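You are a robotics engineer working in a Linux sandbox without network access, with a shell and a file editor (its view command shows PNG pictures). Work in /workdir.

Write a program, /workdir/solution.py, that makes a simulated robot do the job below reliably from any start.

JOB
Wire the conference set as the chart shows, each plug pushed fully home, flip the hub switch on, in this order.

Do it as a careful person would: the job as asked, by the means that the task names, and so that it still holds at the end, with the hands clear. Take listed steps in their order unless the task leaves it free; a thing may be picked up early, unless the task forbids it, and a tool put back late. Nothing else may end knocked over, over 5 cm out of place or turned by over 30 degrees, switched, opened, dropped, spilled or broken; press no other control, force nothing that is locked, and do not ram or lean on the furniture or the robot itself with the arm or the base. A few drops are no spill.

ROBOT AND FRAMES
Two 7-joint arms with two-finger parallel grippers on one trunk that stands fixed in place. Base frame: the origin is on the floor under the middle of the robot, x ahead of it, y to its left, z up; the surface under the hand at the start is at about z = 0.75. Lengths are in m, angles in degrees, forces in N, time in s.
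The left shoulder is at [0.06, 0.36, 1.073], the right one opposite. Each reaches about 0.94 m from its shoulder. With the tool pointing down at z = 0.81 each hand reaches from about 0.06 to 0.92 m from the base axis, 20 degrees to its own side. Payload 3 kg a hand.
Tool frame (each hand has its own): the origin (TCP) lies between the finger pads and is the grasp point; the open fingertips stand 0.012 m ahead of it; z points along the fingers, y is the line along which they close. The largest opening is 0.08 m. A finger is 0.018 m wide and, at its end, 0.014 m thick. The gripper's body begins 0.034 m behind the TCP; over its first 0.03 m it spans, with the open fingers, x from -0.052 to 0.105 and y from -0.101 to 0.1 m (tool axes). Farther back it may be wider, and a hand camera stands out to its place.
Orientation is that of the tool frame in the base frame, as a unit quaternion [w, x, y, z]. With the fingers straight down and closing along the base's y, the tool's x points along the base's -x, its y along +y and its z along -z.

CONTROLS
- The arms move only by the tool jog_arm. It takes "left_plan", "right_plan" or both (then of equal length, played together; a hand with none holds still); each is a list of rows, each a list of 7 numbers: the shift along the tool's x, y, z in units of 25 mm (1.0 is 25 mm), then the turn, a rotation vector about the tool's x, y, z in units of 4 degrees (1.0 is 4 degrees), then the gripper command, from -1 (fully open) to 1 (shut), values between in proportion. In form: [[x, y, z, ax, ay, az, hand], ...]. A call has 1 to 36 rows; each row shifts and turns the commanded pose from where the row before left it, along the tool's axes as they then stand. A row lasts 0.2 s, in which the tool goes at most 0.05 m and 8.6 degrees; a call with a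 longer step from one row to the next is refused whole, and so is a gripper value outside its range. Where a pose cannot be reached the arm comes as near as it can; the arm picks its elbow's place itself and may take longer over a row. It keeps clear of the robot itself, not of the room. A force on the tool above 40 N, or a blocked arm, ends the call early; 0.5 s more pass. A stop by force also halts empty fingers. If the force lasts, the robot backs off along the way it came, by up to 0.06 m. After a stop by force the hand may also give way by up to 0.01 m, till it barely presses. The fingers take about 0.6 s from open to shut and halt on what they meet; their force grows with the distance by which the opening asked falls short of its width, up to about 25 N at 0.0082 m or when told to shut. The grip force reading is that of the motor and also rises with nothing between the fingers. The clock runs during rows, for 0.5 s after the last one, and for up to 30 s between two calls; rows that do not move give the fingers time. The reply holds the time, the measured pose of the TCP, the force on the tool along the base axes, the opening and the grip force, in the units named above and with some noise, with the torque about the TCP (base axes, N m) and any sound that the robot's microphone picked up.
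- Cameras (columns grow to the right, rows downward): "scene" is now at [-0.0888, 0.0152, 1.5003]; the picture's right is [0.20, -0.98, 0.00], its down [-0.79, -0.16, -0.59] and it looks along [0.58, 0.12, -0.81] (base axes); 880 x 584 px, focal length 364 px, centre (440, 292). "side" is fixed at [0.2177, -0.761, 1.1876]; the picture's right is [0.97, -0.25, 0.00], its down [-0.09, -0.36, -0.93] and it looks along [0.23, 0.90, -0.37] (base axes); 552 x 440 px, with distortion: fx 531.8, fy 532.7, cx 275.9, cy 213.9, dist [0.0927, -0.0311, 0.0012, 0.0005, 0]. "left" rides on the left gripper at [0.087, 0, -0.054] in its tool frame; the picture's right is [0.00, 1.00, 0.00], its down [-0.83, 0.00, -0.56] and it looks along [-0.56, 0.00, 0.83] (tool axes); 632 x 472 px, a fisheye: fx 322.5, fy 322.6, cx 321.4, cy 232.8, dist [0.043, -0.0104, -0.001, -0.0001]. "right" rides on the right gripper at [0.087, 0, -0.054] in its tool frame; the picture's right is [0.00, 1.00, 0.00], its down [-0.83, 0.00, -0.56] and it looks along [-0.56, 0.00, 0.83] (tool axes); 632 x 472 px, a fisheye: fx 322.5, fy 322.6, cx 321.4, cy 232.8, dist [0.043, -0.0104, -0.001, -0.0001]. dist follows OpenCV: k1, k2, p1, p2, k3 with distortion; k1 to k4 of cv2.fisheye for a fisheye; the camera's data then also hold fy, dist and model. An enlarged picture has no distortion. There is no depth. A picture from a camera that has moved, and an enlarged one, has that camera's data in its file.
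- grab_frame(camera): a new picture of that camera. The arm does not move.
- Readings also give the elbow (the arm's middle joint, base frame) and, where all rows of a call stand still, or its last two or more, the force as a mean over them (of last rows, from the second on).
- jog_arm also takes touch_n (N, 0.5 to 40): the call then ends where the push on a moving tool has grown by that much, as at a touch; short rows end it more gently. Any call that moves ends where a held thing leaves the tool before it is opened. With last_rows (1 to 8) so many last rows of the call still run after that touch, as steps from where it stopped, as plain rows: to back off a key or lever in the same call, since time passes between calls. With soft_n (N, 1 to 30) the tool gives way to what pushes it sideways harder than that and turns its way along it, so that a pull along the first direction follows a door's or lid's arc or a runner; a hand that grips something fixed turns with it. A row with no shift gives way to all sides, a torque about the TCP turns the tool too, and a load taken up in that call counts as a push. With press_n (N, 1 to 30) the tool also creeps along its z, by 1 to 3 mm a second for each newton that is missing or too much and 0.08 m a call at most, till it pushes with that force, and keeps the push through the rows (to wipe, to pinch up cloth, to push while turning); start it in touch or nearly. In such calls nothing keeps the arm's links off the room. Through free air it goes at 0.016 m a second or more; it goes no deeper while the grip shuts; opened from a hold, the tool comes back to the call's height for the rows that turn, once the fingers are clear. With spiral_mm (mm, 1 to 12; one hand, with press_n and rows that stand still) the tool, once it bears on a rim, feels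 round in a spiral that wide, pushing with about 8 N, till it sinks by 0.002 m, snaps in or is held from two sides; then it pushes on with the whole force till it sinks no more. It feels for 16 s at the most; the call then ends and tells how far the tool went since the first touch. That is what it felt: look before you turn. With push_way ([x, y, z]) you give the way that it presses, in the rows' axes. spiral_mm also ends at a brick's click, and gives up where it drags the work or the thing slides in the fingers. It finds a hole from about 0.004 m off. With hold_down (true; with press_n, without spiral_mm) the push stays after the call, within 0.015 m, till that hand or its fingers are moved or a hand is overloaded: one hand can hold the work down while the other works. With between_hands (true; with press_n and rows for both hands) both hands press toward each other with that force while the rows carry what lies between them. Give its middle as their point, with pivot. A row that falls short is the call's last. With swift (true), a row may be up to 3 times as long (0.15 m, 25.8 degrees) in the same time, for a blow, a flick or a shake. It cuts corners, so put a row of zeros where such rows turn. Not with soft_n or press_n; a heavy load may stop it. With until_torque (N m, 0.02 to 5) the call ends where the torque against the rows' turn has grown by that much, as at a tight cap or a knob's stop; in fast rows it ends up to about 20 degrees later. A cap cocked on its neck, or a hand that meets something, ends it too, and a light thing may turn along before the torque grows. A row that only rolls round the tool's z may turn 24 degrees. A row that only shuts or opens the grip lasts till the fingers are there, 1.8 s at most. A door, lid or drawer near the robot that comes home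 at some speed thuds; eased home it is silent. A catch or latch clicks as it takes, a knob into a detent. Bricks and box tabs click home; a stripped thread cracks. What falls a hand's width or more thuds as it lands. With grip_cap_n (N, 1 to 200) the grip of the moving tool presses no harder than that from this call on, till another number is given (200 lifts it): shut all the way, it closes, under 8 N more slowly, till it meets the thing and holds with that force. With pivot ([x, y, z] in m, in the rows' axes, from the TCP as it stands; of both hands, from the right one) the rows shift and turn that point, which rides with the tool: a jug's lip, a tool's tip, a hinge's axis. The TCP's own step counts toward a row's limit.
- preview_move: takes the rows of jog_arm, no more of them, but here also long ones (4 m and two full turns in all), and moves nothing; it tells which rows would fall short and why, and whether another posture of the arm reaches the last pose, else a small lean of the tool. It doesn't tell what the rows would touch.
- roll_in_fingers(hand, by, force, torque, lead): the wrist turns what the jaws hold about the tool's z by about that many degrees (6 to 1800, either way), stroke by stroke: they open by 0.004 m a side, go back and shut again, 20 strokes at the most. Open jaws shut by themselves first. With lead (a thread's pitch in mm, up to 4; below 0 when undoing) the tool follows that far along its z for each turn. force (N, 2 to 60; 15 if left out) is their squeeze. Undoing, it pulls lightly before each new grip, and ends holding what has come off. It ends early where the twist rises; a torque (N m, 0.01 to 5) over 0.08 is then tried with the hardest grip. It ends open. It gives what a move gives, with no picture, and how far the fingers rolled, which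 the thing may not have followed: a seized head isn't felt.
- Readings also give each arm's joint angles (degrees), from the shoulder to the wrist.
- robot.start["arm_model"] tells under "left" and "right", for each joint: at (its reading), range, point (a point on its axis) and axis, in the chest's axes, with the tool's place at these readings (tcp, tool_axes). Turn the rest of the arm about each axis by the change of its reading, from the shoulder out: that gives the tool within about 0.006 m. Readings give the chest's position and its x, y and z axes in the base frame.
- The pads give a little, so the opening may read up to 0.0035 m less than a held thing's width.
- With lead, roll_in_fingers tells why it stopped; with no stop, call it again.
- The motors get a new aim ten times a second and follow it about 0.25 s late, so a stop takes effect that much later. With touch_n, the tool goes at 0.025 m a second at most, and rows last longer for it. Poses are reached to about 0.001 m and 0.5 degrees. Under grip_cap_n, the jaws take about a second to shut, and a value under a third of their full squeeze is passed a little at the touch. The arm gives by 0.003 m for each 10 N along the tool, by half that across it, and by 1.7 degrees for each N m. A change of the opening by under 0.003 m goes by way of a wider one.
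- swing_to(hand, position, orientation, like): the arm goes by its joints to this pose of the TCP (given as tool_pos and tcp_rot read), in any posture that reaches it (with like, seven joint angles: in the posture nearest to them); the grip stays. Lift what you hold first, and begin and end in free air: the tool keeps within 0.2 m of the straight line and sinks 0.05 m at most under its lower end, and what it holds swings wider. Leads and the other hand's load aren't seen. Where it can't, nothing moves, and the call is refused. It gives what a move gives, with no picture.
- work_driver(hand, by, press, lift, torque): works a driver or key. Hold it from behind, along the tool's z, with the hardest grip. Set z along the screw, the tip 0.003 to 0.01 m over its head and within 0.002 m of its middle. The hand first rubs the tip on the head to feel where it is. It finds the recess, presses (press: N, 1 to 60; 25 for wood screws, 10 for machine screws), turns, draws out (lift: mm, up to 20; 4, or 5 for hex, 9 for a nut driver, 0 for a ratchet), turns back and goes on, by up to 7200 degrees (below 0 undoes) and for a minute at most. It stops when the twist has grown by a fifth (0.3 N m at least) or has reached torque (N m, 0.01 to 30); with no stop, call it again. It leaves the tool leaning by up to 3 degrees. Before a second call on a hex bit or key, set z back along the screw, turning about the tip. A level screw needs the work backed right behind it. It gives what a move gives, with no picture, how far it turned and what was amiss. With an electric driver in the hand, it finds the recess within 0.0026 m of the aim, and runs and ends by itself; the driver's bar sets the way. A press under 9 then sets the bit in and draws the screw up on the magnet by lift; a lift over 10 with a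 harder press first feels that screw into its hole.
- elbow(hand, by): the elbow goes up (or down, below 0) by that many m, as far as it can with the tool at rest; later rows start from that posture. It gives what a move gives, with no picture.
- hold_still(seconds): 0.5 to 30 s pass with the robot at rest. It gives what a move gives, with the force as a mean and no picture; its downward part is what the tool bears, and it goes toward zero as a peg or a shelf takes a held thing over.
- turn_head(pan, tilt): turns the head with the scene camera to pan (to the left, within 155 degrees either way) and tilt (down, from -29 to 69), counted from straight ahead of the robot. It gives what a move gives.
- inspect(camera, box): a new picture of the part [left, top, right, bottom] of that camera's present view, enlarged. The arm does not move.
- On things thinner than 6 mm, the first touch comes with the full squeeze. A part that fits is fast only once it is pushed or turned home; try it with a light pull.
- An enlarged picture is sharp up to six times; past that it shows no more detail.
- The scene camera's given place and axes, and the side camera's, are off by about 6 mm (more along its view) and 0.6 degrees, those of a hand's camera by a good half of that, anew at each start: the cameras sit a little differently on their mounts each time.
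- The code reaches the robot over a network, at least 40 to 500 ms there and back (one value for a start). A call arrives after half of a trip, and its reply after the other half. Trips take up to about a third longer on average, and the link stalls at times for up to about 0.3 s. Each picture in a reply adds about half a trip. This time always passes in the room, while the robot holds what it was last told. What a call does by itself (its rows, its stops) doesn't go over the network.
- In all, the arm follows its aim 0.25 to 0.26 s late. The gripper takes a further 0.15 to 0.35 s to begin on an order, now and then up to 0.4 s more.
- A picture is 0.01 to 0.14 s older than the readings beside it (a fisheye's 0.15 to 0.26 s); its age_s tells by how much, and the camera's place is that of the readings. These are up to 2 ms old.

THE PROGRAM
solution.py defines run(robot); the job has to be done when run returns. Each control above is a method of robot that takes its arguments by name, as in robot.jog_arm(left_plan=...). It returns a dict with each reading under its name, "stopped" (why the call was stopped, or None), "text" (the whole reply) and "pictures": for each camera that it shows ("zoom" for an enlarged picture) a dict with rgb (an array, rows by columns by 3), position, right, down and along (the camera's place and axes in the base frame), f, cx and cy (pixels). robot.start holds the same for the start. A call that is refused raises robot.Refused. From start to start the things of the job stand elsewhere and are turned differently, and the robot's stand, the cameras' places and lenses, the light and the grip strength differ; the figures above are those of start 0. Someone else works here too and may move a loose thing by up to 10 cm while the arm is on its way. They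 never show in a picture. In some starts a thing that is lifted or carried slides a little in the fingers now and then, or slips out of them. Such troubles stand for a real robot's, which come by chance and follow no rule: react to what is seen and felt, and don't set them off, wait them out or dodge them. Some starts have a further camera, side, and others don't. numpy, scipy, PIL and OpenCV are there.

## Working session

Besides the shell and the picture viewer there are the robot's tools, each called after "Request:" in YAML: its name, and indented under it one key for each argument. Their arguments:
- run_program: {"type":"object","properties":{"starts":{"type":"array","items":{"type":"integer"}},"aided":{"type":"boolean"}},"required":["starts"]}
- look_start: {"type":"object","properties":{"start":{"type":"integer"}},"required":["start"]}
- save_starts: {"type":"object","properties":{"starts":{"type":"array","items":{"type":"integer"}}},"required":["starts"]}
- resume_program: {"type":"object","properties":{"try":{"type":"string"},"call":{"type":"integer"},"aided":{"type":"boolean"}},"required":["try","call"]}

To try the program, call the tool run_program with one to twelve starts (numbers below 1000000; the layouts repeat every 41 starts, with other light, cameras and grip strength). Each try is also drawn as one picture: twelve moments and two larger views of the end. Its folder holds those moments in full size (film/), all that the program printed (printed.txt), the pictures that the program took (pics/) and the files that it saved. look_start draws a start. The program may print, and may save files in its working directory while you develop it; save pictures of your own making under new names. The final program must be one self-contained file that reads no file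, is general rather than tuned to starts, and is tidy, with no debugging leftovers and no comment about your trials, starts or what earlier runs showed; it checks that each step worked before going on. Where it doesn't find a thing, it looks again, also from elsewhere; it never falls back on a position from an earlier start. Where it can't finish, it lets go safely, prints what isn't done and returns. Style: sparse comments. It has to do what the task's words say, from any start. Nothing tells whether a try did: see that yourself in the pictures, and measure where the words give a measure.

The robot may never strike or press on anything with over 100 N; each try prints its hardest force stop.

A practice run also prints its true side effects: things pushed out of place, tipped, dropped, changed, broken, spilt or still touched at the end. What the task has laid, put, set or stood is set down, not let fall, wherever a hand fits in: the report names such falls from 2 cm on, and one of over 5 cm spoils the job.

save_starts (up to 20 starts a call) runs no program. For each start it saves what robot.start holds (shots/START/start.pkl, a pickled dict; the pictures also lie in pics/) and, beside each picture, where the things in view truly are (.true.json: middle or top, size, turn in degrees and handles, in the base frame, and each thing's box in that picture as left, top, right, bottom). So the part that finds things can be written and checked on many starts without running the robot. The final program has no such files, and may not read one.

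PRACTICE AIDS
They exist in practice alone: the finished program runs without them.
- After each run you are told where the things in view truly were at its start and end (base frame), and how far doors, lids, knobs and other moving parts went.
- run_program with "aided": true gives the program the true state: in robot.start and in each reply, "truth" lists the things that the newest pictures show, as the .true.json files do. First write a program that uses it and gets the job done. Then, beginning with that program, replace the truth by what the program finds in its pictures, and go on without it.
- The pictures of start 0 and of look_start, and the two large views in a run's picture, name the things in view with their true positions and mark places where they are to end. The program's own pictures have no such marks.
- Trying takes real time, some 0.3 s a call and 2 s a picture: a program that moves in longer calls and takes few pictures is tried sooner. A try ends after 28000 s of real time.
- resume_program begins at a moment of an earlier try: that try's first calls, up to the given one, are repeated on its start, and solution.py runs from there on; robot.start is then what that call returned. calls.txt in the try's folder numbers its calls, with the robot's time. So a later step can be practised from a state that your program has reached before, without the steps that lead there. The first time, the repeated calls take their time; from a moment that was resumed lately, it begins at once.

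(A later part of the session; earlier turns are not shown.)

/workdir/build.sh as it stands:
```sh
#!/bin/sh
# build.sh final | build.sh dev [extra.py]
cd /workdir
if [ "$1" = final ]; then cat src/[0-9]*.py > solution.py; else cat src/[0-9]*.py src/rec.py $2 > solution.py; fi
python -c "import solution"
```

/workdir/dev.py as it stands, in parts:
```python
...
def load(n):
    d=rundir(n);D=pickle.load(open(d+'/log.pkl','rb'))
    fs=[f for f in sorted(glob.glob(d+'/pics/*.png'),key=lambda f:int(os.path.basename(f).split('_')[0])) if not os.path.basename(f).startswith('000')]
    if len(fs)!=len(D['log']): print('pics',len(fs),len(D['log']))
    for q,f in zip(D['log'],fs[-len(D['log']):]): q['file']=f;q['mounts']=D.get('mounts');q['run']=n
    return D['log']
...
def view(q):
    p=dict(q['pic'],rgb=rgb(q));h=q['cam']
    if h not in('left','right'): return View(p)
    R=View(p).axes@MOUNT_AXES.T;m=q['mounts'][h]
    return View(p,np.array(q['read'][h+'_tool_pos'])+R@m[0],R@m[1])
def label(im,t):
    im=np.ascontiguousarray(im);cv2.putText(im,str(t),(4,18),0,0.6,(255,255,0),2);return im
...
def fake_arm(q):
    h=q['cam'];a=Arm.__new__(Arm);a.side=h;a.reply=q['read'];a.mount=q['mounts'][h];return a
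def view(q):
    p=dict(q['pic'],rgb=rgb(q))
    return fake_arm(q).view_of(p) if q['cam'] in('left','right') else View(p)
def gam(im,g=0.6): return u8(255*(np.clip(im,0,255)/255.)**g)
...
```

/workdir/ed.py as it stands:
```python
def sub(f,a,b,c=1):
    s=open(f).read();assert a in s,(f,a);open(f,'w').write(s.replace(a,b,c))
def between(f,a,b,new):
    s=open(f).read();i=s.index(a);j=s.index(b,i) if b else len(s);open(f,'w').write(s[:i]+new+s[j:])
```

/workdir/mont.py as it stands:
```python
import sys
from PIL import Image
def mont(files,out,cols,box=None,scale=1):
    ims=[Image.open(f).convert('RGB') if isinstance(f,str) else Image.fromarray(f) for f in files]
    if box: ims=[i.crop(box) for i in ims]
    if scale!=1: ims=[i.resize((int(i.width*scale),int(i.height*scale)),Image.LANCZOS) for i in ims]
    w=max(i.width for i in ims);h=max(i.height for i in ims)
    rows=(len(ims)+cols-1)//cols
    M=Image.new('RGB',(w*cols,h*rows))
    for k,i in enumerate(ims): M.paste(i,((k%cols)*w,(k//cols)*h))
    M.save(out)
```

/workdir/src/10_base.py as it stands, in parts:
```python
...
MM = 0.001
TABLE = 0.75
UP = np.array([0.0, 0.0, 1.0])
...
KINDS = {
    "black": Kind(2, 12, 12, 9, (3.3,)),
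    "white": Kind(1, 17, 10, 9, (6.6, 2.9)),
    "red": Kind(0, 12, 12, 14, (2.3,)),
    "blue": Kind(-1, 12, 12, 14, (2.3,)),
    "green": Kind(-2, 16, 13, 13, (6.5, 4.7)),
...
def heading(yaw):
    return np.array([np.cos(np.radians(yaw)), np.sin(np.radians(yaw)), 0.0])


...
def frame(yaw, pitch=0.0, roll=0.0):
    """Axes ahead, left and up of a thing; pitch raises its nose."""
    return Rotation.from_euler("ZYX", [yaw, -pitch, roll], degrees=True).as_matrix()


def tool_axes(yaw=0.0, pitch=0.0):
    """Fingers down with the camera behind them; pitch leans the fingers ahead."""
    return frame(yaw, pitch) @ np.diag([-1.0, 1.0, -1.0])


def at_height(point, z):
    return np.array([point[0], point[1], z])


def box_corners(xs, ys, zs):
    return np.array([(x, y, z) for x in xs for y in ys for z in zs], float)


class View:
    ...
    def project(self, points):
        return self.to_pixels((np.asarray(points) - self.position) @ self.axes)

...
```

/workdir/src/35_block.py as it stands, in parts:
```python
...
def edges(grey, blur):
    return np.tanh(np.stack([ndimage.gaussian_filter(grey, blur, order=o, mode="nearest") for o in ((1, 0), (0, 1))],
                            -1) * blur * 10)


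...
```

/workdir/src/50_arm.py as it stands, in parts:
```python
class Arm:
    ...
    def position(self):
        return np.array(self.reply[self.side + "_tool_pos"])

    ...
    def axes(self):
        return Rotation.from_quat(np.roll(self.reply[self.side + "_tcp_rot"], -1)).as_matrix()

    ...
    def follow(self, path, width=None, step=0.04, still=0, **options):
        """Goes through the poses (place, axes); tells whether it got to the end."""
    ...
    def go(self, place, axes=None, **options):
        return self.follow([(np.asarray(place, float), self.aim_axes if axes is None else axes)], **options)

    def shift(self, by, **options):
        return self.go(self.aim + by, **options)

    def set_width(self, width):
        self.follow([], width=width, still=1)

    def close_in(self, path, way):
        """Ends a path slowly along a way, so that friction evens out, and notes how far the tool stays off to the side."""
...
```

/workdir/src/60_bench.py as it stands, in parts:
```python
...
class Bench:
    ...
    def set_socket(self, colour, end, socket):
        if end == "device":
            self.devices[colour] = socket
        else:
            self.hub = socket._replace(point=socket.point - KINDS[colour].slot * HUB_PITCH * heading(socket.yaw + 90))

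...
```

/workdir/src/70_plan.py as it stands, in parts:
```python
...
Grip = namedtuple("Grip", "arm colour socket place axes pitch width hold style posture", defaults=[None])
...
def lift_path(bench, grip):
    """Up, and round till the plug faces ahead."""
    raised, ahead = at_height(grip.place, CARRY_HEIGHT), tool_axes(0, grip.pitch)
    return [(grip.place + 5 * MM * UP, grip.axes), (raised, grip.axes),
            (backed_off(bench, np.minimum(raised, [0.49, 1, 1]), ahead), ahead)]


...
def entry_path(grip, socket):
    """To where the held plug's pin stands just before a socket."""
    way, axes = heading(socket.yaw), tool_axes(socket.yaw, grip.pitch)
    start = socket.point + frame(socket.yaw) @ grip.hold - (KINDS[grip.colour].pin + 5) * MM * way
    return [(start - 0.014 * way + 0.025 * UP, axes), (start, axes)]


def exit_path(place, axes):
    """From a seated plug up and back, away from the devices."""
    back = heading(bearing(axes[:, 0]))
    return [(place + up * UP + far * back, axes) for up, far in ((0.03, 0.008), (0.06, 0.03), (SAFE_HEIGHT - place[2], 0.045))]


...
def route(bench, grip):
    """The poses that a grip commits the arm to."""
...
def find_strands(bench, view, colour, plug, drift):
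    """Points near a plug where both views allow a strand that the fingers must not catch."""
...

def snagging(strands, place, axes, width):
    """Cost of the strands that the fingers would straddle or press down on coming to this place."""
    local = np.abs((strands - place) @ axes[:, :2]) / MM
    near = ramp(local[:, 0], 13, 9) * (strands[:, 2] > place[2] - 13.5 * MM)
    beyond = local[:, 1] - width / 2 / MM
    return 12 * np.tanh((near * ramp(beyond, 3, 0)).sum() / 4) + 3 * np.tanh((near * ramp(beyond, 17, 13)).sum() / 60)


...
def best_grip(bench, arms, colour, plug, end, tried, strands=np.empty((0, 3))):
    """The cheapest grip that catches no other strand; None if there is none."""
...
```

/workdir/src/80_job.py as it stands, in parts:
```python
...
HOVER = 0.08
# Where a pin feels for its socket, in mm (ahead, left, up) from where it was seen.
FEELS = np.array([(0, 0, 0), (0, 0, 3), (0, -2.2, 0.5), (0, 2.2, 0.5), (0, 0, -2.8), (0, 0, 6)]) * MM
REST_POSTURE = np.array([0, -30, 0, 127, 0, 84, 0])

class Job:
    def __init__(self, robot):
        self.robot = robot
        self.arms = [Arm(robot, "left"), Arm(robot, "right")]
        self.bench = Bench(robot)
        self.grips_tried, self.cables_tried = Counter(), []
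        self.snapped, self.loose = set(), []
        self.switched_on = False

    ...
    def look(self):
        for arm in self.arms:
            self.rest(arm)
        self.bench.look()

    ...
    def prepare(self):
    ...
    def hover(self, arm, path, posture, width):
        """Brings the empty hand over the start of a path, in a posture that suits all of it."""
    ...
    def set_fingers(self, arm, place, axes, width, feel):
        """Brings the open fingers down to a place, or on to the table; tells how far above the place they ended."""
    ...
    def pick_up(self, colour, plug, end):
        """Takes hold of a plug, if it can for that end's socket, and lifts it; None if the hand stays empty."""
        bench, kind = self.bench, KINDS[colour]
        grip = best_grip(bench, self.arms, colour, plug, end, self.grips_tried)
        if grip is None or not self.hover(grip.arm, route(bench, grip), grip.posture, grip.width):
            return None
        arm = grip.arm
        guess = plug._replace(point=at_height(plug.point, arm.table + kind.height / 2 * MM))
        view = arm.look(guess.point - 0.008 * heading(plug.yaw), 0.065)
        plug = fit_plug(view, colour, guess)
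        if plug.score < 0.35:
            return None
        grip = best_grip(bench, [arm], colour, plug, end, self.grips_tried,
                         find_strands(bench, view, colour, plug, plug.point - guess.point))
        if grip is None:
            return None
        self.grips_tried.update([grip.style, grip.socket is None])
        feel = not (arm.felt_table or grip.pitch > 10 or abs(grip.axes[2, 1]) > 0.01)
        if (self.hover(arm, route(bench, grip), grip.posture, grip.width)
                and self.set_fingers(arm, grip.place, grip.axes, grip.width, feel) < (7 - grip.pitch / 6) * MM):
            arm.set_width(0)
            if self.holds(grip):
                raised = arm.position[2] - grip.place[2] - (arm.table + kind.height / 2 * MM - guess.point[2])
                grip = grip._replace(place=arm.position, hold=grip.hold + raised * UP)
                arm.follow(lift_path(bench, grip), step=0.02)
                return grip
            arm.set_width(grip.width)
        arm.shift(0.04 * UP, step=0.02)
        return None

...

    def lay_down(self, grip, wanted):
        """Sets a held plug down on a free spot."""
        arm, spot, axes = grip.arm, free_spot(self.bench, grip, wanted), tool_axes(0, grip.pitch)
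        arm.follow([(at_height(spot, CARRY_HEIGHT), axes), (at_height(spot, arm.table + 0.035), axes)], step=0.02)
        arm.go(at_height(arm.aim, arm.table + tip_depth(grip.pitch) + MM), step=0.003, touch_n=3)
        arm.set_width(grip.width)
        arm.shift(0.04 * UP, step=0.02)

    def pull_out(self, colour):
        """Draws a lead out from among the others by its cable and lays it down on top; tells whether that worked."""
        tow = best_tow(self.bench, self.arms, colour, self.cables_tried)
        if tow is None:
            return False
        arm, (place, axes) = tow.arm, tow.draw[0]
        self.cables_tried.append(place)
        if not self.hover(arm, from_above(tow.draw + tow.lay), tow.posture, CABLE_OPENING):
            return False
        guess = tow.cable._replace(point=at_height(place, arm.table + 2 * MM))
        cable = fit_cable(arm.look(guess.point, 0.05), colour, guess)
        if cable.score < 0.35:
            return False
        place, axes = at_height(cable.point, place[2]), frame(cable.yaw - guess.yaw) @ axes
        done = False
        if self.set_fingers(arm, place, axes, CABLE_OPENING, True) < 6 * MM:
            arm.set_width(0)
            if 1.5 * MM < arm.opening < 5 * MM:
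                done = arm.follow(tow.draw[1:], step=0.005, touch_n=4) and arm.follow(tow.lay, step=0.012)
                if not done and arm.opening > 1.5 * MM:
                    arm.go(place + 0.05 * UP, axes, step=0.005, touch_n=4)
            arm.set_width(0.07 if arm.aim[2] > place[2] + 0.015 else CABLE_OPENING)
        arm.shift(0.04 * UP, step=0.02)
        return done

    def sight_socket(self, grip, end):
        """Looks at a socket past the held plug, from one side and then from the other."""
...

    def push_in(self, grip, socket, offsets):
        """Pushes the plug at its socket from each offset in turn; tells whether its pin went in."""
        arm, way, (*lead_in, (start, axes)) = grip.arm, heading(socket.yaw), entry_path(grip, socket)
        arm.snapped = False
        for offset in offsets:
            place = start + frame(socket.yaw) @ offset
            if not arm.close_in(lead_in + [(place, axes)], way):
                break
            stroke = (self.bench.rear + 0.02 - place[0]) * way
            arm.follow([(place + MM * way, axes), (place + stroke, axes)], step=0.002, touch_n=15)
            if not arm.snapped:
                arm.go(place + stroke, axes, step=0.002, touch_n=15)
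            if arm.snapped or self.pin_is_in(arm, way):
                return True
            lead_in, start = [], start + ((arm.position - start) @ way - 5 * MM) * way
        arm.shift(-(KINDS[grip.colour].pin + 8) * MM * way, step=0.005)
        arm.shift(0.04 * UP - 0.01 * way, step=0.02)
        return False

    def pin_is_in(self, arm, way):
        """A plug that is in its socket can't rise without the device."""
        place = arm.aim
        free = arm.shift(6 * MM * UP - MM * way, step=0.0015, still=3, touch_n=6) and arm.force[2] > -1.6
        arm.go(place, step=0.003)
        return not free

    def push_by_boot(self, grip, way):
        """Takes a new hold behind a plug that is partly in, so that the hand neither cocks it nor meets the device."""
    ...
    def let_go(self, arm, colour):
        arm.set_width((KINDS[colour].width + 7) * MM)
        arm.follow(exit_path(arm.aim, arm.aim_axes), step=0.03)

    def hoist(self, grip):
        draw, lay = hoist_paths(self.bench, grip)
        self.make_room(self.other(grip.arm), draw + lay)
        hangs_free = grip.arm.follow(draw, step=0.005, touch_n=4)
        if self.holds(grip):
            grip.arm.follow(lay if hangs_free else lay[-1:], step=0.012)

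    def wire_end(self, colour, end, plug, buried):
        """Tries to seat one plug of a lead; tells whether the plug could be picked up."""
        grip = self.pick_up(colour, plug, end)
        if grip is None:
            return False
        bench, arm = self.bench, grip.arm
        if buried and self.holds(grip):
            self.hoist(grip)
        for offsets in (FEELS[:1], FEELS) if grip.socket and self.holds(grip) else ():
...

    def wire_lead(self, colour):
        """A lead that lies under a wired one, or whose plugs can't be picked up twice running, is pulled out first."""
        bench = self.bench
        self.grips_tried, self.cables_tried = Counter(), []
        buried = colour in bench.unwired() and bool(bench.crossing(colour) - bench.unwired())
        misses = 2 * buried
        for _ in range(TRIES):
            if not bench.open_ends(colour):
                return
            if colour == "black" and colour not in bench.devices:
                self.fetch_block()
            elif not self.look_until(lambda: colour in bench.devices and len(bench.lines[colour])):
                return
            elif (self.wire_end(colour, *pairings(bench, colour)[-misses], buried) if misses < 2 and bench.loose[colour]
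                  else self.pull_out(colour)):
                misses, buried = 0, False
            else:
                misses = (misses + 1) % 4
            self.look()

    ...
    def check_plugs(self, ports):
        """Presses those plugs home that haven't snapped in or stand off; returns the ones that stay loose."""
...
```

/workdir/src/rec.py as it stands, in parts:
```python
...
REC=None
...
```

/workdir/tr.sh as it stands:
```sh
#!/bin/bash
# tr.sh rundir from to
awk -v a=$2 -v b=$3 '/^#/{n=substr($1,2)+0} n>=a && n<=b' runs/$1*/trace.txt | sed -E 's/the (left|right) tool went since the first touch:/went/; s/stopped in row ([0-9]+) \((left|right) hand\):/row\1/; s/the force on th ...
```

View /workdir/v/a.png

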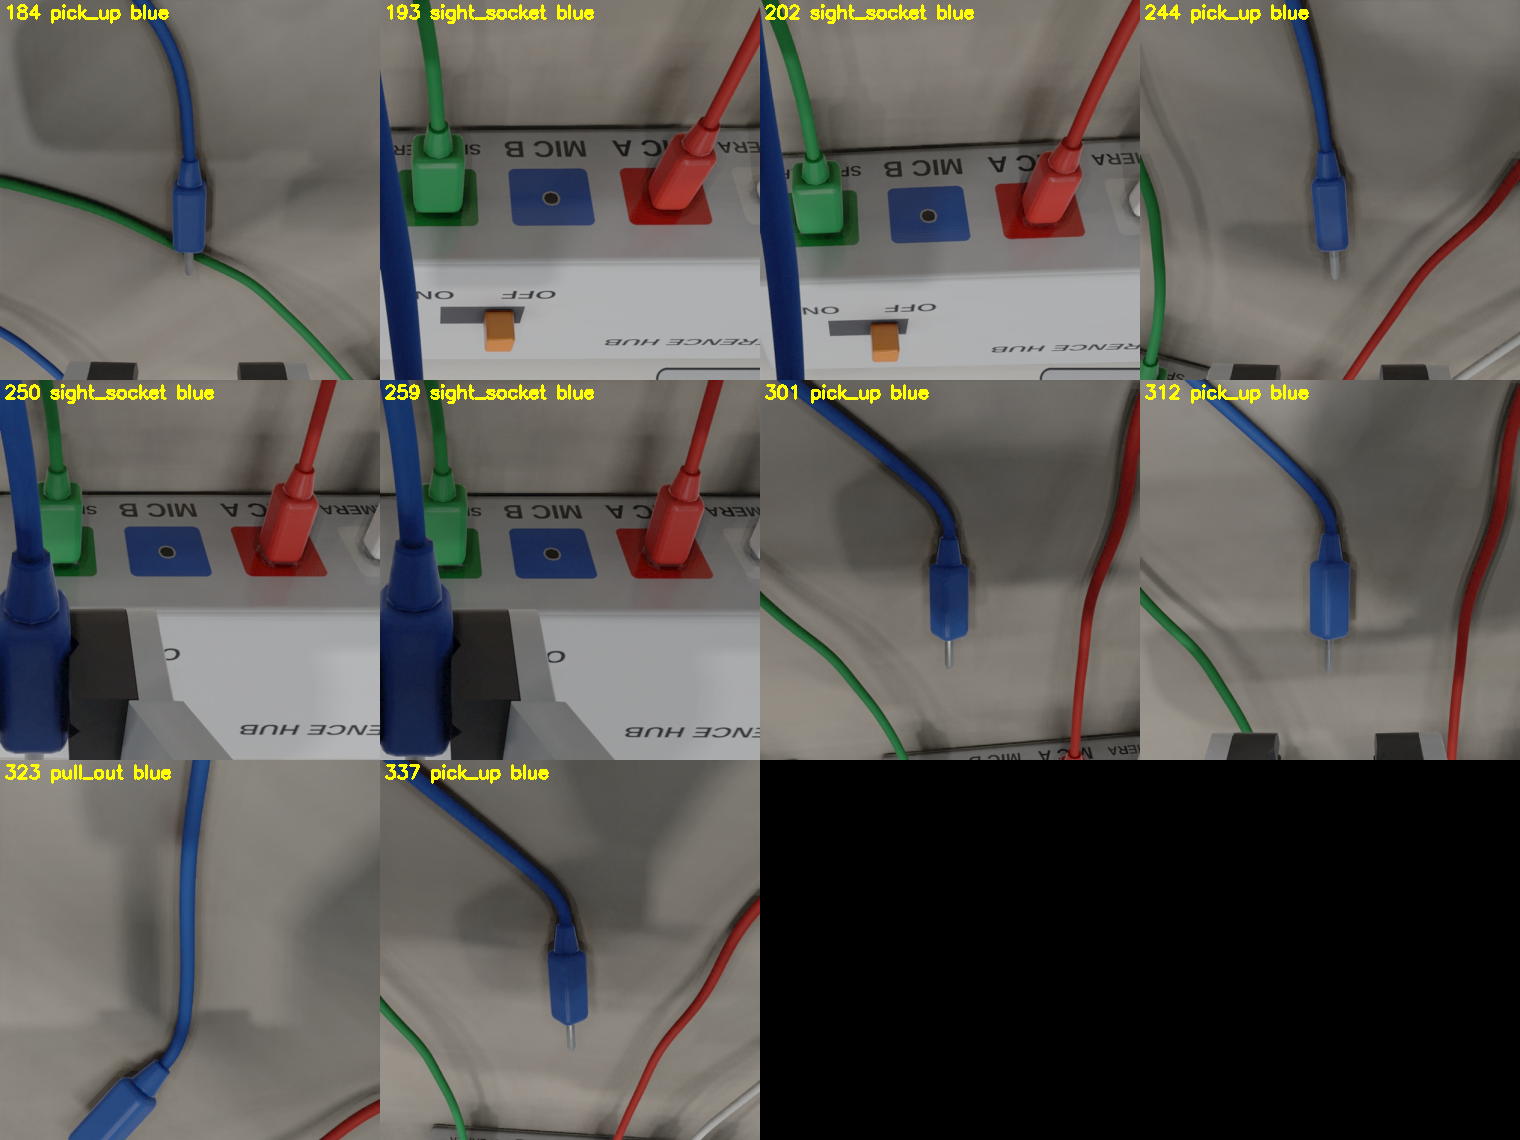

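```bash
cd /workdir && python - <<'E'
from ed import *
sub('src/50_arm.py','''    def set_width(self, width):
        self.follow([], width=width, still=1)
''','''    def set_width(self, width, **options):
        self.follow([], width=width, still=1, **options)
''')
between('src/80_job.py','''        grip = best_grip(bench, [arm], colour, plug, end, self.grips_tried,''','''    def lay_down(''','''        strands = find_strands(bench, view, colour, plug, plug.point - guess.point)
        grip = best_grip(bench, [arm], colour, plug, end, self.grips_tried, strands)
        if grip is None:
            return None
        if rests_on_strand(plug, strands) and not self.grips_tried:
            grip = grip._replace(socket=None)
        self.grips_tried.update([grip.style, grip.socket is None])
        feel = not (arm.felt_table or grip.pitch > 10 or abs(grip.axes[2, 1]) > 0.01)
        if (self.hover(arm, route(bench, grip), grip.posture, grip.width)
                and self.set_fingers(arm, grip.place, grip.axes, grip.width, feel) < (7 - grip.pitch / 6) * MM):
            if grip.socket and colour in self.bent:
                self.press_flat(arm)
            arm.set_width(0, grip_cap_n=200)
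            if self.holds(grip):
                middle = arm.table + (kind.height + max(self.excess(grip), 0)) / 2 * MM
                raised = arm.position[2] - grip.place[2] - (middle - guess.point[2])
                grip = grip._replace(place=arm.position, hold=grip.hold + raised * UP)
                arm.follow(lift_path(bench, grip), step=0.02)
                return grip
            arm.set_width(grip.width)
        arm.shift(0.04 * UP, step=0.02)
        return None

    def press_flat(self, arm):
        """Slides the fingers lightly down the sides of a plug, which a bent cable may hold tilted."""
        arm.shift(5 * MM * UP)
        arm.set_width(0, grip_cap_n=3)
        arm.shift(-7 * MM * UP, step=0.0015, touch_n=12)

    def excess(self, grip):
        """By how many mm the thing between the fingers is wider than the plug."""
        return grip.arm.opening / MM + 0.8 - KINDS[grip.colour].width

    def holds(self, grip):
        """A plug with a round pin may also be held by its edges."""
        return -1.7 < self.excess(grip) < (5 if len(KINDS[grip.colour].hole) == 1 else 1.1)

''')
sub('src/80_job.py','''        self.snapped, self.loose = set(), []
''','''        self.bent, self.snapped, self.loose = set(), set(), []
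''')
sub('src/80_job.py','''        """Sets a held plug down on a free spot."""
''','''        """Sets a held plug down on a free spot."""
        self.bent.add(grip.colour)
''')
sub('src/80_job.py','''        self.cables_tried.append(place)
''','''        self.cables_tried.append(place)
        self.bent.add(colour)
''')
sub('src/70_plan.py','''def snagging(''','''def rests_on_strand(plug, strands):
    along, aside, up = ((strands - plug.point) @ frame(plug.yaw)).T / MM
    return ((np.abs(along) < 20) & (np.abs(aside) < 14) & (up < 4)).sum() > 3


def snagging(''')
E
cat > src/x7.py <<'E'
def truth_plug(arm,c,near):
    T=REC.grab_frame(camera=arm.side)['truth'];t=min([t for t in T if t['name']==c+' plug'],key=lambda t:np.linalg.norm(np.array(t['centre'])-near));return t
def report(job,g,tag):
    if g is None: print(tag,'none');return
    t=truth_plug(g.arm,g.colour,g.arm.position);k=KINDS[g.colour]
    pred=g.arm.position-g.hold+[-0.014+(k.pin-9)/2*MM,0,0]
    print(tag,'p',g.pitch,'hold',(g.hold*1000).round(1),'err',((np.array(t['centre'])-pred)*1000).round(1),'tilt',t.get('tilt'),'w',g.arm.opening)
def dev_work(job):
    job.prepare();b=job.bench
    for c,i,dp in (('red',0,35),('white',0,-30),('green',0,35)):
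        plug=sorted(b.loose[c],key=lambda p:-p.point[1])[i];job.grips_tried.clear()
        g=job.pick_up(c,plug,'hub');report(job,g,'\nplain');arm=g.arm
        # kink
        ax=tool_axes(0,min(g.pitch+dp,25));x,y=0.46,arm.aim[1]
        if dp>0:
            arm.follow([(np.array([x,y,0.80]),tool_axes(0,-25))],step=0.02);arm.go([x,y,0.767],step=0.002,touch_n=25)
            arm.shift(0.03*UP);report(job,g,'pivot')
        arm.follow([(np.array([x,y,0.79]),ax)],step=0.02);arm.go([x,y,0.767],step=0.003,touch_n=3);arm.set_width(g.width);arm.shift(0.05*UP,step=0.02);arm.go(arm.aim+0.03*UP,tool_axes())
        t=truth_plug(arm,c,np.array([x,y,0.756]));print('lies',t['centre'],t.get('tilt'),t['yaw'])
        job.bent.add(c);job.look();job.grips_tried.clear()
        plug=min(b.loose[c],key=lambda p:np.linalg.norm(p.point-t['centre']))
        g=job.pick_up(c,plug,'hub' if c!='green' else 'device');report(job,g,'flat')
        if g: job.lay_down(g,np.array([0.46,y,TABLE]))
        job.look()
E
./build.sh dev src/x7.py; grep -h "pick_up \[" runs/029*/trace.txt runs/030*/trace.txt runs/026*/trace.txt runs/024*/trace.txt| awk '{print $NF}' | sort | uniq -c | tr '\n' ' '
```

```text
      2 0.0106       3 0.0108       3 0.0109       1 0.011      18 0.0111      13 0.0112       4 0.0113       8 0.0114       6 0.0115       4 0.0116       4 0.0148       4 0.015       1 0.0151       7 0.0152       1 0.0153       4 0.0154       1 0.0157       2 0.0158       2 0.0159       2 0.016       7 0.0161       6 0.0162       4 0.0163       2 0.0166       1 0.019       2 0.0215       2 0.022       2 0.0222 
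```

Request:
run_program:
  starts: [86]
  aided: true

```text
start 86: the program ran to its end; ended at 198 s after 132 calls; force stops 0; side effects: none; picture: runs/031_start86/film.png
truly, at the start (base frame, m): black lead middle [0.324, 0.32, 0.752]; black plug middle [0.441, 0.396, 0.756], turned -72.0 degrees; black plug middle [0.464, 0.328, 0.756], turned -72.0 degrees; white lead middle [0.37, -0.131, 0.752]; white plug middle [0.507, -0.085, 0.755], turned -85.0 degrees; white plug middle [0.501, -0.155, 0.755], turned -88.0 degrees; red lead middle [0.345, -0.03, 0.752]; red plug middle [0.473, 0.027, 0.756], turned -78.0 degrees; red plug middle [0.486, -0.04, 0.756], turned -82.0 degrees; blue lead middle [0.382, 0.173, 0.752]; blue plug middle [0.514, 0.224, 0.756], turned -83.0 degrees; blue plug middle [0.522, 0.153, 0.756], turned -83.0 degrees; green lead middle [0.299, -0.299, 0.752]; green plug middle [0.438, -0.272, 0.756], turned -94.0 degrees; green plug middle [0.433, -0.344, 0.756], turned -94.0 degrees; hub switch middle [0.613, -0.033, 0.814], slid to 0.0 (shut 0.0, open 0.012)
truly, at the end (base frame, m): black lead middle [0.324, 0.32, 0.752]; black plug middle [0.441, 0.396, 0.756], turned -72.0 degrees; black plug middle [0.464, 0.328, 0.756], turned -72.0 degrees; white lead middle [0.349, -0.131, 0.752]; white plug middle [0.465, -0.094, 0.755], turned -91.0 degrees; white plug middle [0.501, -0.155, 0.755], turned -88.0 degrees; red lead middle [0.34, -0.022, 0.753]; red plug middle [0.466, 0.026, 0.756], turned -89.0 degrees; red plug middle [0.486, -0.04, 0.756], turned -82.0 degrees; blue lead middle [0.382, 0.173, 0.752]; blue plug middle [0.514, 0.224, 0.756], turned -83.0 degrees; blue plug middle [0.522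, 0.153, 0.756], turned -83.0 degrees; green lead middle [0.321, -0.291, 0.753]; green plug middle [0.477, -0.271, 0.756], turned -90.0 degrees; green plug middle [0.433, -0.344, 0.756], turned -93.0 degrees; hub switch middle [0.613, -0.033, 0.814], slid to 0.0 (shut 0.0, open 0.012)
truly, parts that move: hub switch slides from 0 (shut) to 12 (open) mm: 0 at the start, 0 to 0 on the way, 0 at the end
19:red 
plain p 0 hold [-18.    0.    6.1] err [-1.   0.3  0.1] tilt 90 w 0.0114
pivot p 0 hold [-18.    0.    6.1] err [-3.8  0.3 -1.9] tilt 65 w 0.0114
lies [0.471, 0.027, 0.756] 90 -88.0
43:red flat p 0 hold [-18.    0.   12.2] err [-1.1  0.  -0.7] tilt 93 w 0.0109
lay_down 59:whi 
plain p 0 hold [-18.    0.    8.3] err [-0.1 -0.1  0.3] tilt 90 w 0.0165
lies [0.462, -0.085, 0.755] 90 -94.0
81:whi flat p 0 hold [-18.    0.    7.3] err [0.6 0.  0.1] tilt 90 w 0.0162
lay_down 98:gre 
plain p 0 hold [-18.    0.    5.5] err [-0.9  0.2 -0.4] tilt 90 w 0.0158
pivot p 0 hold [-18.    0.    5.5] err [-3.3  0.5 -1.6] tilt 67 w 0.0158
lies [0.471, -0.272, 0.757] 90 -91.0
123:gre flat p 25 hold [-30.    0.    8.3] err [-0.8 -0.5  0.2] tilt 90 w 0.0152
lay_down Not done: black lead at the device, black lead at the hub, white lead at the device, white lead at the hub, red lead at the device, red lead at the hub, blue lead at the device, blue lead at the hub, green lead at the device, green lead at the hub, hub switch
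clock 197.5 calls 132
```

```bash
cd /workdir && ./tr.sh 031 36 43; ./tr.sh 031 75 81; cat src/40_plug.py; cat > t15.py <<'E'
from dev import *
ims=[]
for r in ('030_start86',):
  for q in load(glob.glob('runs/%s*'%r)[0]):
    if q['tag'].startswith('sight_socket') and q['grip'] and q['grip'][5]==0:
        g=Grip(*q['grip']);v=view(q);a=fake_arm(q);k=KINDS[g.colour]
        F=a.axes@tool_axes(0,g.pitch).T
        P=a.position+(box_corners((-28,0),(-k.width/2,k.width/2),(-k.height/2,k.height/2))*MM-g.hold)@F.T
        im=gam(v.rgb)
        for i,j in product(range(8),repeat=2):
            if bin(i^j).count('1')==1: cv2.line(im,*[tuple(v.project(P[x]).round().astype(int).tolist()) for x in (i,j)],(255,255,0),1)
        ims.append(label(cv2.resize(im,(500,500),interpolation=cv2.INTER_AREA),q['n']))
mont(ims,'v/a.png',3)
E
python t15.py
```

```text
#37 51.7 l set_fingers [466.2 26.5 778.4] F [-0.6, 0.9, -0.4] w 0.0222 
#38 53.9 l set_fingers [465.6 25.9 763.2] F [-0.3, 0.8, -0.2] w 0.0222 
#39 54.7 l press_flat [465.7 26.7 768.5] F [-0.1, 0.1, -0.9] w 0.0222 
#40 57.7 l press_flat [465.7 26.6 768.5] F [0.5, -0.2, 0.2] w 0.0114 
#41 59.4 l press_flat [465.9 26.4 768.3] F [0.7, 0.4, -0.4] w 0.0114 touch
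#42 60.6 l pick_up [465.9 26.4 768.3] F [-0.1, 0.2, -0.2] w 0.0109 
#43 62.2 l pick_up [465.6 26. 824.9] F [0.3, -0.7, 0.0] w 0.0109 
 > pick_up red hub Grip(l [466. 26.] yaw 2 p0 roll 0 style (False, 0, 0) hold [-18. 0. 12.2])
#75 111.7 l set_fingers [457. -83.3 778.4] F [0.8, 0.3, -0.1] w 0.0271 
#76 113.8 l set_fingers [457.3 -83.5 763.6] F [-0.1, -1.1, 0.3] w 0.0271 
#77 114.6 l press_flat [457.2 -83.6 768.6] F [0.2, -0.1, -0.8] w 0.0271 
#78 117.5 l press_flat [457.2 -83.6 768.5] F [-0.2, -0.1, -0.2] w 0.0167 
#79 119.1 l press_flat [457.5 -83.6 762.4] F [-0.3, 0.4, 3.2] w 0.0172 
#80 120.4 l pick_up [457.6 -83.6 762.4] F [-0.6, 1.1, 2.1] w 0.0162 
#81 122.0 l pick_up [457.4 -84. 824.2] F [-0.1, -0.8, -0.1] w 0.0162 
 > pick_up white hub Grip(l [458. -84.] yaw -3 p0 roll 0 style (False, 0, 0) hold [-18. 0. 7.3])


def disc(width, cell):
    return cv2.getStructuringElement(cv2.MORPH_ELLIPSE, (int(width / cell) | 1,) * 2)


def ramp(value, low, high):
    return np.clip((value - low) / (high - low), 0, 1).astype(np.float32)


def lead_shares(view, grid, cell):
    """How much each point of a level grid looks like a part of each lead."""
    rgb = view.sample(grid, cell)
    shown = view.shows(grid)
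    light, red, blue = np.moveaxis(tones(rgb * 100 / np.median(rgb[shown if shown.any() else ~shown] + 1, axis=0)), -1, 0)
    grey = ramp(np.hypot(red, blue), 0.45, 0.25) * shown
    pale = (light + 1.5 * blue * grey).astype(np.float32)
    thin, wide = disc(7 * MM, cell), disc(30 * MM, cell)
    floor = cv2.morphologyEx(cv2.morphologyEx(pale, cv2.MORPH_CLOSE, thin), cv2.MORPH_OPEN, wide)
    usual = cv2.medianBlur(np.clip((pale - 4) * 80, 0, 255).astype(np.uint8), int(0.06 / cell) | 1) / 80 + 4
    floor = np.maximum(floor, usual - 0.05)
    ceiling = cv2.morphologyEx(cv2.morphologyEx(light, cv2.MORPH_OPEN, thin), cv2.MORPH_CLOSE, wide)
    fringe = cv2.dilate(ramp(blue, 0.35, 0.6), disc(6 * MM, cell))
    return {"black": ramp(ceiling - light, 0.4, 0.8) * grey, "white": ramp(pale - floor, 0.12, 0.4) * grey * (1 - fringe),
            "red": ramp(red, 0.3, 0.8) * shown, "blue": ramp(blue, 0.35, 0.8) * shown,
            "green": ramp(-red - np.maximum(blue, 0), 0.25, 0.6) * shown}


@cache
def plug_parts(colour):
    """Corners of a plug's body, its boot and the start of its cable; x is ahead, from the body's middle."""
    half = np.array([HALF_BODY / MM, KINDS[colour].width / 2, KINDS[colour].height / 2]) - 3
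    ball = np.delete(box_corners(*[(-1, 0, 1)] * 3), 13, axis=0)
    body = [corner * half + 2.9 * way / np.linalg.norm(way)
            for corner in box_corners(*[(-1, 1)] * 3) for way in ball if min(corner * way) >= 0]
    rings = [[(x, r * np.cos(t), r * np.sin(t)) for t in np.arange(8) * np.pi / 4]
             for x, r in ((-14, 4.15), (-23, 2.75), (-23, 1.9), (-33, 1.9))]
    return [np.array(body) * MM, np.vstack(rings[:2]) * MM, np.vstack(rings[2:]) * MM]


def silhouette(view, parts, point, yaw, cell):
    """What a level plug covers, in this view, of the level grid around its middle."""
    half = int(PLUG_RADIUS / cell)
    image = np.zeros((6 * half + 3,) * 2, np.float32)
    for part in parts:
        cells = (view.slide_to(point + part @ frame(yaw).T, point[2]) - point)[:, 1::-1] / cell + half
        cv2.fillConvexPoly(image, cv2.convexHull(np.round(48 * cells + 16).astype(np.int32)), 1, shift=4)
    return cv2.resize(image, (2 * half + 1,) * 2, interpolation=cv2.INTER_AREA)


def plug_template(view, colour, point, yaw, cell):
    """Weights that reward a plug's outline, as this view sees it, and nothing like it close around."""
    inside = silhouette(view, plug_parts(colour), point, yaw, cell)
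    around = cv2.dilate(inside, disc(7 * MM, cell)) - inside
    return inside / inside.sum() - around / around.sum()


def match_plugs(view, colour, grid, cell, share):
    """Plugs of this colour on a level grid, best first."""
    body = cv2.GaussianBlur(share, (0, 0), 5 * MM / cell)
    peaks = np.argwhere((body > 0.35) & (body == ndimage.maximum_filter(body, int(0.016 / cell))))
    play = int(0.012 / cell)
    margin = int(PLUG_RADIUS / cell) + play
    padded = np.pad(share, margin)
    found = []
    for i, j in sorted(peaks, key=lambda p: -body[tuple(p)])[:12]:
        patch = padded[i:i + 2 * margin + 1, j:j + 2 * margin + 1]

        def match(yaw):
            score = cv2.matchTemplate(patch, plug_template(view, colour, grid[i, j], yaw, cell), cv2.TM_CCORR)
            shift = np.array(np.unravel_index(score.argmax(), score.shape)) - play
            return Sighting(grid[i, j] + np.r_[shift, 0] * cell, wrap(yaw), float(score.max()))

        rough = max(map(match, range(-180, 180, 12)), key=lambda s: s.score)
        found.append(max(map(match, range(rough.yaw - 8, rough.yaw + 9)), key=lambda s: s.score))
    return distinct(found, 18 * MM)


def likeness(rgb, colour):
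    """Rises where a picture passes from its surroundings onto a plug of this colour."""
    light, red, blue = np.moveaxis(tones(rgb), -1, 0)
    return {"black": 0.75 * (blue - red) - 0.15 * light, "white": 2 * light, "red": red, "blue": blue, "green": -red}[colour]


def match_outline(view, colour, guess, reach, cell, turns, rear=-np.inf, front=np.inf):
    """The level plug near a guess whose outline fits best; only the part from `rear` to `front` counts."""
    near = level_grid(np.zeros(3), 0, PLUG_RADIUS, PLUG_RADIUS, cell)
    grid = level_grid(guess.point, 0, reach + PLUG_RADIUS, reach + PLUG_RADIUS, cell)
    image = edges(likeness(view.sample(grid, cell), colour), 1.0) * view.shows(grid)[..., None]
    found = []
    for yaw in guess.yaw + np.array(turns):
        template = edges(0.1 * silhouette(view, plug_parts(colour)[:2], guess.point, yaw, cell), 1.0)
        template[(near @ heading(yaw) < rear) | (near @ heading(yaw) > front)] = 0
        score = cv2.matchTemplate(image, template, cv2.TM_CCORR) / np.abs(template).sum()
        i, j = np.unravel_index(score.argmax(), score.shape)
        found.append(Sighting(grid[i + len(near) // 2, j + len(near) // 2], wrap(yaw), score[i, j]))
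    return max(found, key=lambda plug: plug.score)


def fit_plug(view, colour, guess):
    """Refines a loose plug's place and heading by its outline and scores it by its colour."""
    plug = match_outline(view, colour, guess, 12 * MM, 0.7 * MM, range(-16, 17, 4))
    # The shaded back of a white plug can't be told from the table.
    plug = match_outline(view, colour, plug, 7 * MM, 0.3 * MM, np.arange(-3, 3.1, 0.5),
                         -9 * MM if colour == "white" else -np.inf)
    share = lead_shares(view, level_grid(plug.point, 0, PLUG_RADIUS, PLUG_RADIUS, MM), MM)[colour]
    return plug._replace(score=float((share * plug_template(view, colour, plug.point, plug.yaw, MM)).sum()))


def fit_seated_plug(view, colour, socket):
    """Middle of the front of a seated plug, seen from above."""
    plug = socket._replace(point=socket.point - HALF_BODY * heading(socket.yaw))
    plug = match_outline(view, colour, plug, 0.035, 0.7 * MM, range(-24, 25, 4))
    # The plug's front runs into its mirror image on the glossy plate.
    plug = match_outline(view, colour, plug, 4 * MM, 0.25 * MM, np.arange(-3, 3.1, 0.5), front=10 * MM)
    return plug._replace(point=plug.point + HALF_BODY * heading(plug.yaw))


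def fit_front(view, near):
    """The nearest point of a device's front, from the dark line where that meets the table."""
    grid = level_grid(near.point - SOCKET_HEIGHT * UP, near.yaw, 8 * MM, 26 * MM, 0.2 * MM)[:, ::2]
    ahead, left = np.linspace(-8, 8, len(grid)), np.linspace(-26, 26, grid.shape[1])
    grey = tones(view.sample(grid, 0.2 * MM))[..., 0].T
    places, depths = strongest(ndimage.gaussian_filter(grey, 2, order=(0, 2), mode="nearest"), ahead)
    tilts, levels = (values.reshape(-1, 1) for values in np.meshgrid(np.arange(-0.12, 0.12, 0.004), ahead))
    lines = (np.abs(places - levels - tilts * left) < 0.25) & (depths > 0.005)
    line = lines[lines.sum(1).argmax()]
    if line.mean() < 0.25:
        return None
    tilt, level = np.polyfit(left[line], places[line], 1)
    return Sighting(near.point + level * MM * heading(near.yaw), near.yaw - np.degrees(tilt), line.mean())
```

View /workdir/v/a.png

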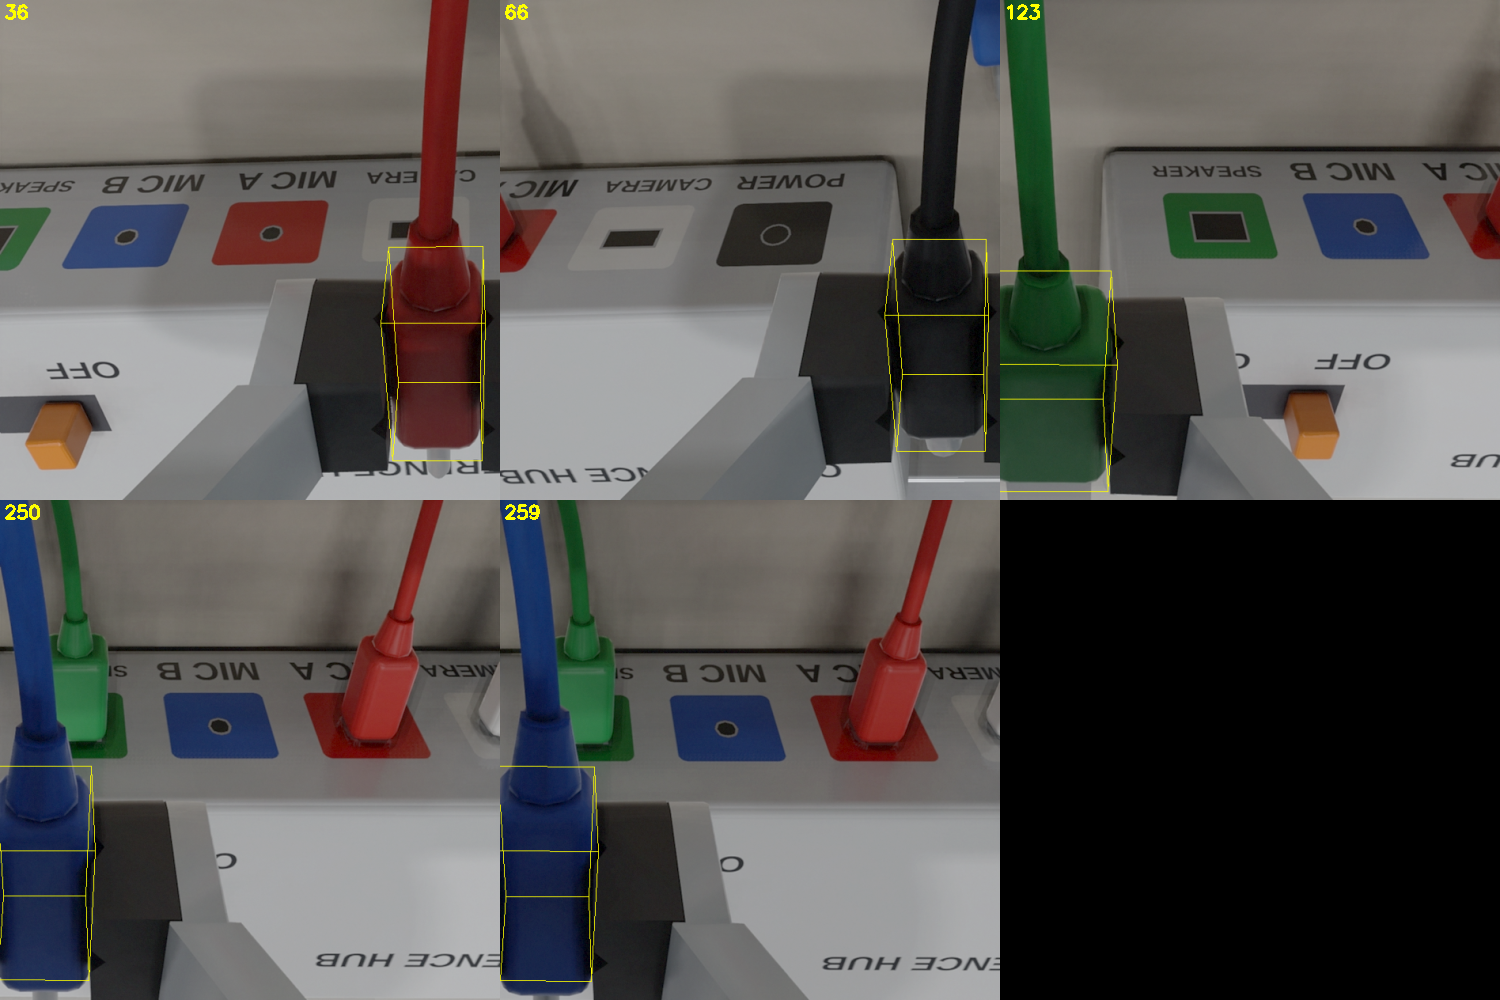

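```bash
cd /workdir && python - <<'E'
from ed import *
f='src/80_job.py'
between(f,'# Where a pin feels','REST_POSTURE','''# How a held plug may be off: its nose up, in degrees, and to the left, in mm.
FEELS = [(0, 0), (5, 0), (10, 0), (-4.5, 0), (15, 0), (0, 2.2), (0, -2.2)]
''')
between(f,'''    def press_flat(''','''    def excess(''','')
sub(f,'''            if grip.socket and colour in self.bent:
                self.press_flat(arm)
            arm.set_width(0, grip_cap_n=200)
''','''            arm.set_width(0)
''')
sub('src/50_arm.py','''    def set_width(self, width, **options):
        self.follow([], width=width, still=1, **options)
''','''    def set_width(self, width):
        self.follow([], width=width, still=1)
''')
sub(f,'self.bent, self.snapped, self.loose = set(), set(), []','self.snapped, self.loose = set(), []')
sub(f,'        self.bent.add(grip.colour)\n','')
sub(f,'        self.bent.add(colour)\n','')
between(f,'''    def push_in(''','''    def pin_is_in(''','''    def push_in(self, grip, socket, feels, forces):
        """Pushes the plug at its socket for each way it may sit in the fingers; gives the grip with which its pin went in."""
        arm, way, lead_in = grip.arm, heading(socket.yaw), entry_path(grip, socket)[:-1]
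        arm.snapped = False
        for trial in (skewed(grip, *feel) for feel in feels):
            place, axes = entry_path(trial, socket)[-1]
            if not arm.close_in(lead_in + [(place, axes)], way):
                break
            lead_in, stroke = [], [(place + far * way, axes) for far in (MM, self.bench.rear + 0.02 - place[0])]
            for i, force in enumerate(forces):
                if not arm.snapped:
                    arm.follow(stroke[i:], step=0.002, touch_n=force)
            if arm.snapped or self.pin_is_in(arm, way):
                return trial
        arm.shift(-(KINDS[grip.colour].pin + 8) * MM * way, step=0.005)
        arm.go(arm.aim + 0.04 * UP - 0.01 * way, tool_axes(socket.yaw, grip.pitch), step=0.02)
        return None

''')
between(f,'''    def wire_end(''','''    def wire_lead(''','''    def seat(self, grip, end, feels, forces):
        """Puts the held plug into its socket and lets go of it; tells whether that worked."""
        bench, arm, port = self.bench, grip.arm, (grip.colour, end)
        socket = self.holds(grip) and self.sight_socket(grip, end)
        grip = socket and self.holds(grip) and self.push_in(grip, socket, feels, forces)
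        if not grip:
            return False
        way = heading(socket.yaw)
        front = at_height(arm.position - frame(socket.yaw) @ grip.hold, socket.point[2])
        bench.set_socket(*port, socket._replace(point=front + max((socket.point - front) @ way, 0) * way))
        bench.plugged.add(port)
        if not arm.snapped:
            self.push_by_boot(grip, way)
        self.grips_tried.clear()
        self.let_go(arm, grip.colour)
        if arm.snapped:
            self.snapped.add(port)
        else:
            self.snapped.discard(port)
            self.check_plugs([port])
        return True

    def wire_end(self, colour, end, plug, buried):
        """Tries to seat one plug of a lead; tells whether the plug could be picked up."""
        grip = self.pick_up(colour, plug, end)
        if grip is None:
            return False
        arm = grip.arm
        if buried and self.holds(grip):
            self.hoist(grip)
        # Feeling around may kink the cable, so after a first miss the plug is only gripped anew.
        seated = grip.socket and (self.seat(grip, end, FEELS[:1], (15, 15))
                                  or self.grips_tried[False] > 1 and self.seat(grip, end, FEELS, (8,)))
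        if not seated and arm.opening > 2 * MM:
            toward = np.clip(self.bench.socket(colour, end).point[1] - arm.position[1], -0.08, 0.08)
            self.lay_down(grip, np.array([0.46, arm.position[1] + toward, TABLE]))
        return True

''')
sub('src/70_plan.py','''def exit_path(''','''def skewed(grip, nose_up, left):
    """The grip as it is if the plug was tilted about its heel, or off to the side, when it was taken."""
    heel = np.array([-25, 0, -3]) * MM
    return grip._replace(pitch=grip.pitch - nose_up, hold=heel + frame(0, -nose_up) @ (grip.hold - heel) - [0, left * MM, 0])


def exit_path(''')
E
cat > src/x7.py <<'E'
LIMIT_BAD=10
def dev_work(job):
    job.prepare();b=job.bench
    for c,end,th in (('red','hub',11),('white','hub',7),('green','device',8),('red','device',-6)):
        plug=sorted(b.loose[c],key=lambda p:-p.point[1])[0 if c!='red' else -1];job.grips_tried.clear()
        g=job.pick_up(c,plug,end)
        if not g.socket: print('relay');job.lay_down(g,g.place);job.look();continue
        g=skewed(g,-th,0) if g.pitch+th<=26 else g._replace(hold=g.hold+[0,0,0.005])
        print(c,end,g.pitch,job.seat(g,end,FEELS,(8,)))
        if job.holds(g): job.lay_down(g,np.array([0.46,g.arm.aim[1],TABLE]))
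        job.look()
    job.check_plugs(b.plugged)
E
./build.sh dev src/x7.py
```

```text
(no output)
```

Request:
run_program:
  starts: [44]
  aided: true

```text
start 44: the program ran to its end; ended at 163 s after 97 calls; force stops 0; side effects: none; picture: runs/032_start44/film.png
truly, at the start (base frame, m): black lead middle [0.351, 0.347, 0.752]; black plug middle [0.486, 0.31, 0.756], turned -120.0 degrees; black plug middle [0.45, 0.248, 0.756], turned -120.0 degrees; white lead middle [0.369, -0.249, 0.752]; white plug middle [0.473, -0.156, 0.755], turned -63.0 degrees; white plug middle [0.505, -0.221, 0.755], turned -63.0 degrees; red lead middle [0.4, 0.003, 0.752]; red plug middle [0.541, 0.024, 0.756], turned -96.0 degrees; red plug middle [0.533, -0.048, 0.756], turned -96.0 degrees; blue lead middle [0.363, 0.157, 0.752]; blue plug middle [0.503, 0.176, 0.756], turned -97.0 degrees; blue plug middle [0.494, 0.105, 0.756], turned -97.0 degrees; green lead middle [0.381, -0.384, 0.752]; green plug middle [0.482, -0.284, 0.756], turned -60.0 degrees; green plug middle [0.518, -0.347, 0.756], turned -60.0 degrees; hub switch middle [0.629, -0.041, 0.814], slid to 0.0 (shut 0.0, open 0.012)
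truly, at the end (base frame, m): black lead middle [0.351, 0.347, 0.752]; black plug middle [0.486, 0.31, 0.756], turned -120.0 degrees; black plug middle [0.45, 0.248, 0.756], turned -120.0 degrees; white lead middle [0.423, -0.057, 0.755]; white plug middle [0.572, 0.048, 0.775], turned -81.0 degrees; white plug middle [0.51, -0.218, 0.755], turned -124.0 degrees; red lead middle [0.428, 0.013, 0.758]; red plug middle [0.541, 0.024, 0.756], turned -99.0 degrees; red plug middle [0.581, 0.013, 0.782], turned -89.0 degrees; blue lead middle [0.363, 0.157, 0.752]; blue plug middle [0.503, 0.176, 0.756], turned -97.0 degrees; blue plug middle [0.494, 0.105, 0.756], turned -97.0 degrees; green lead middle [0.357, -0.361, 0.752]; green plug middle [0.437, -0.248, 0.756], turned -68.0 degrees; green plug middle [0.518, -0.347, 0.756], turned -62.0 degrees; hub switch middle [0.63, -0.041, 0.814], slid to 0.0 (shut 0.0, open 0.012)
truly, parts that move: hub switch slides from 0 (shut) to 12 (open) mm: 0 at the start, 0 to 0 on the way, 0 at the end
19:red ...in | push_by_boot red hub 11 True
49:whi ..in | push_by_boot whi74/6.4 press_home white hub 7 True
87:gre~relay relay
lay_down 97:red- Traceback (most recent call last):
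  File "solution.py", line 1800, in run
    dev_work(job) if 'dev_work' in globals() else job.work()
    ~~~~~~~~^^^^^
  File "solution.py", line 1811, in dev_work
    if not g.socket: print('relay');job.lay_down(g,g.place);job.look();continue
           ^^^^^^^^
AttributeError: 'NoneType' object has no attribute 'socket'
clock 162.6 calls 97
```

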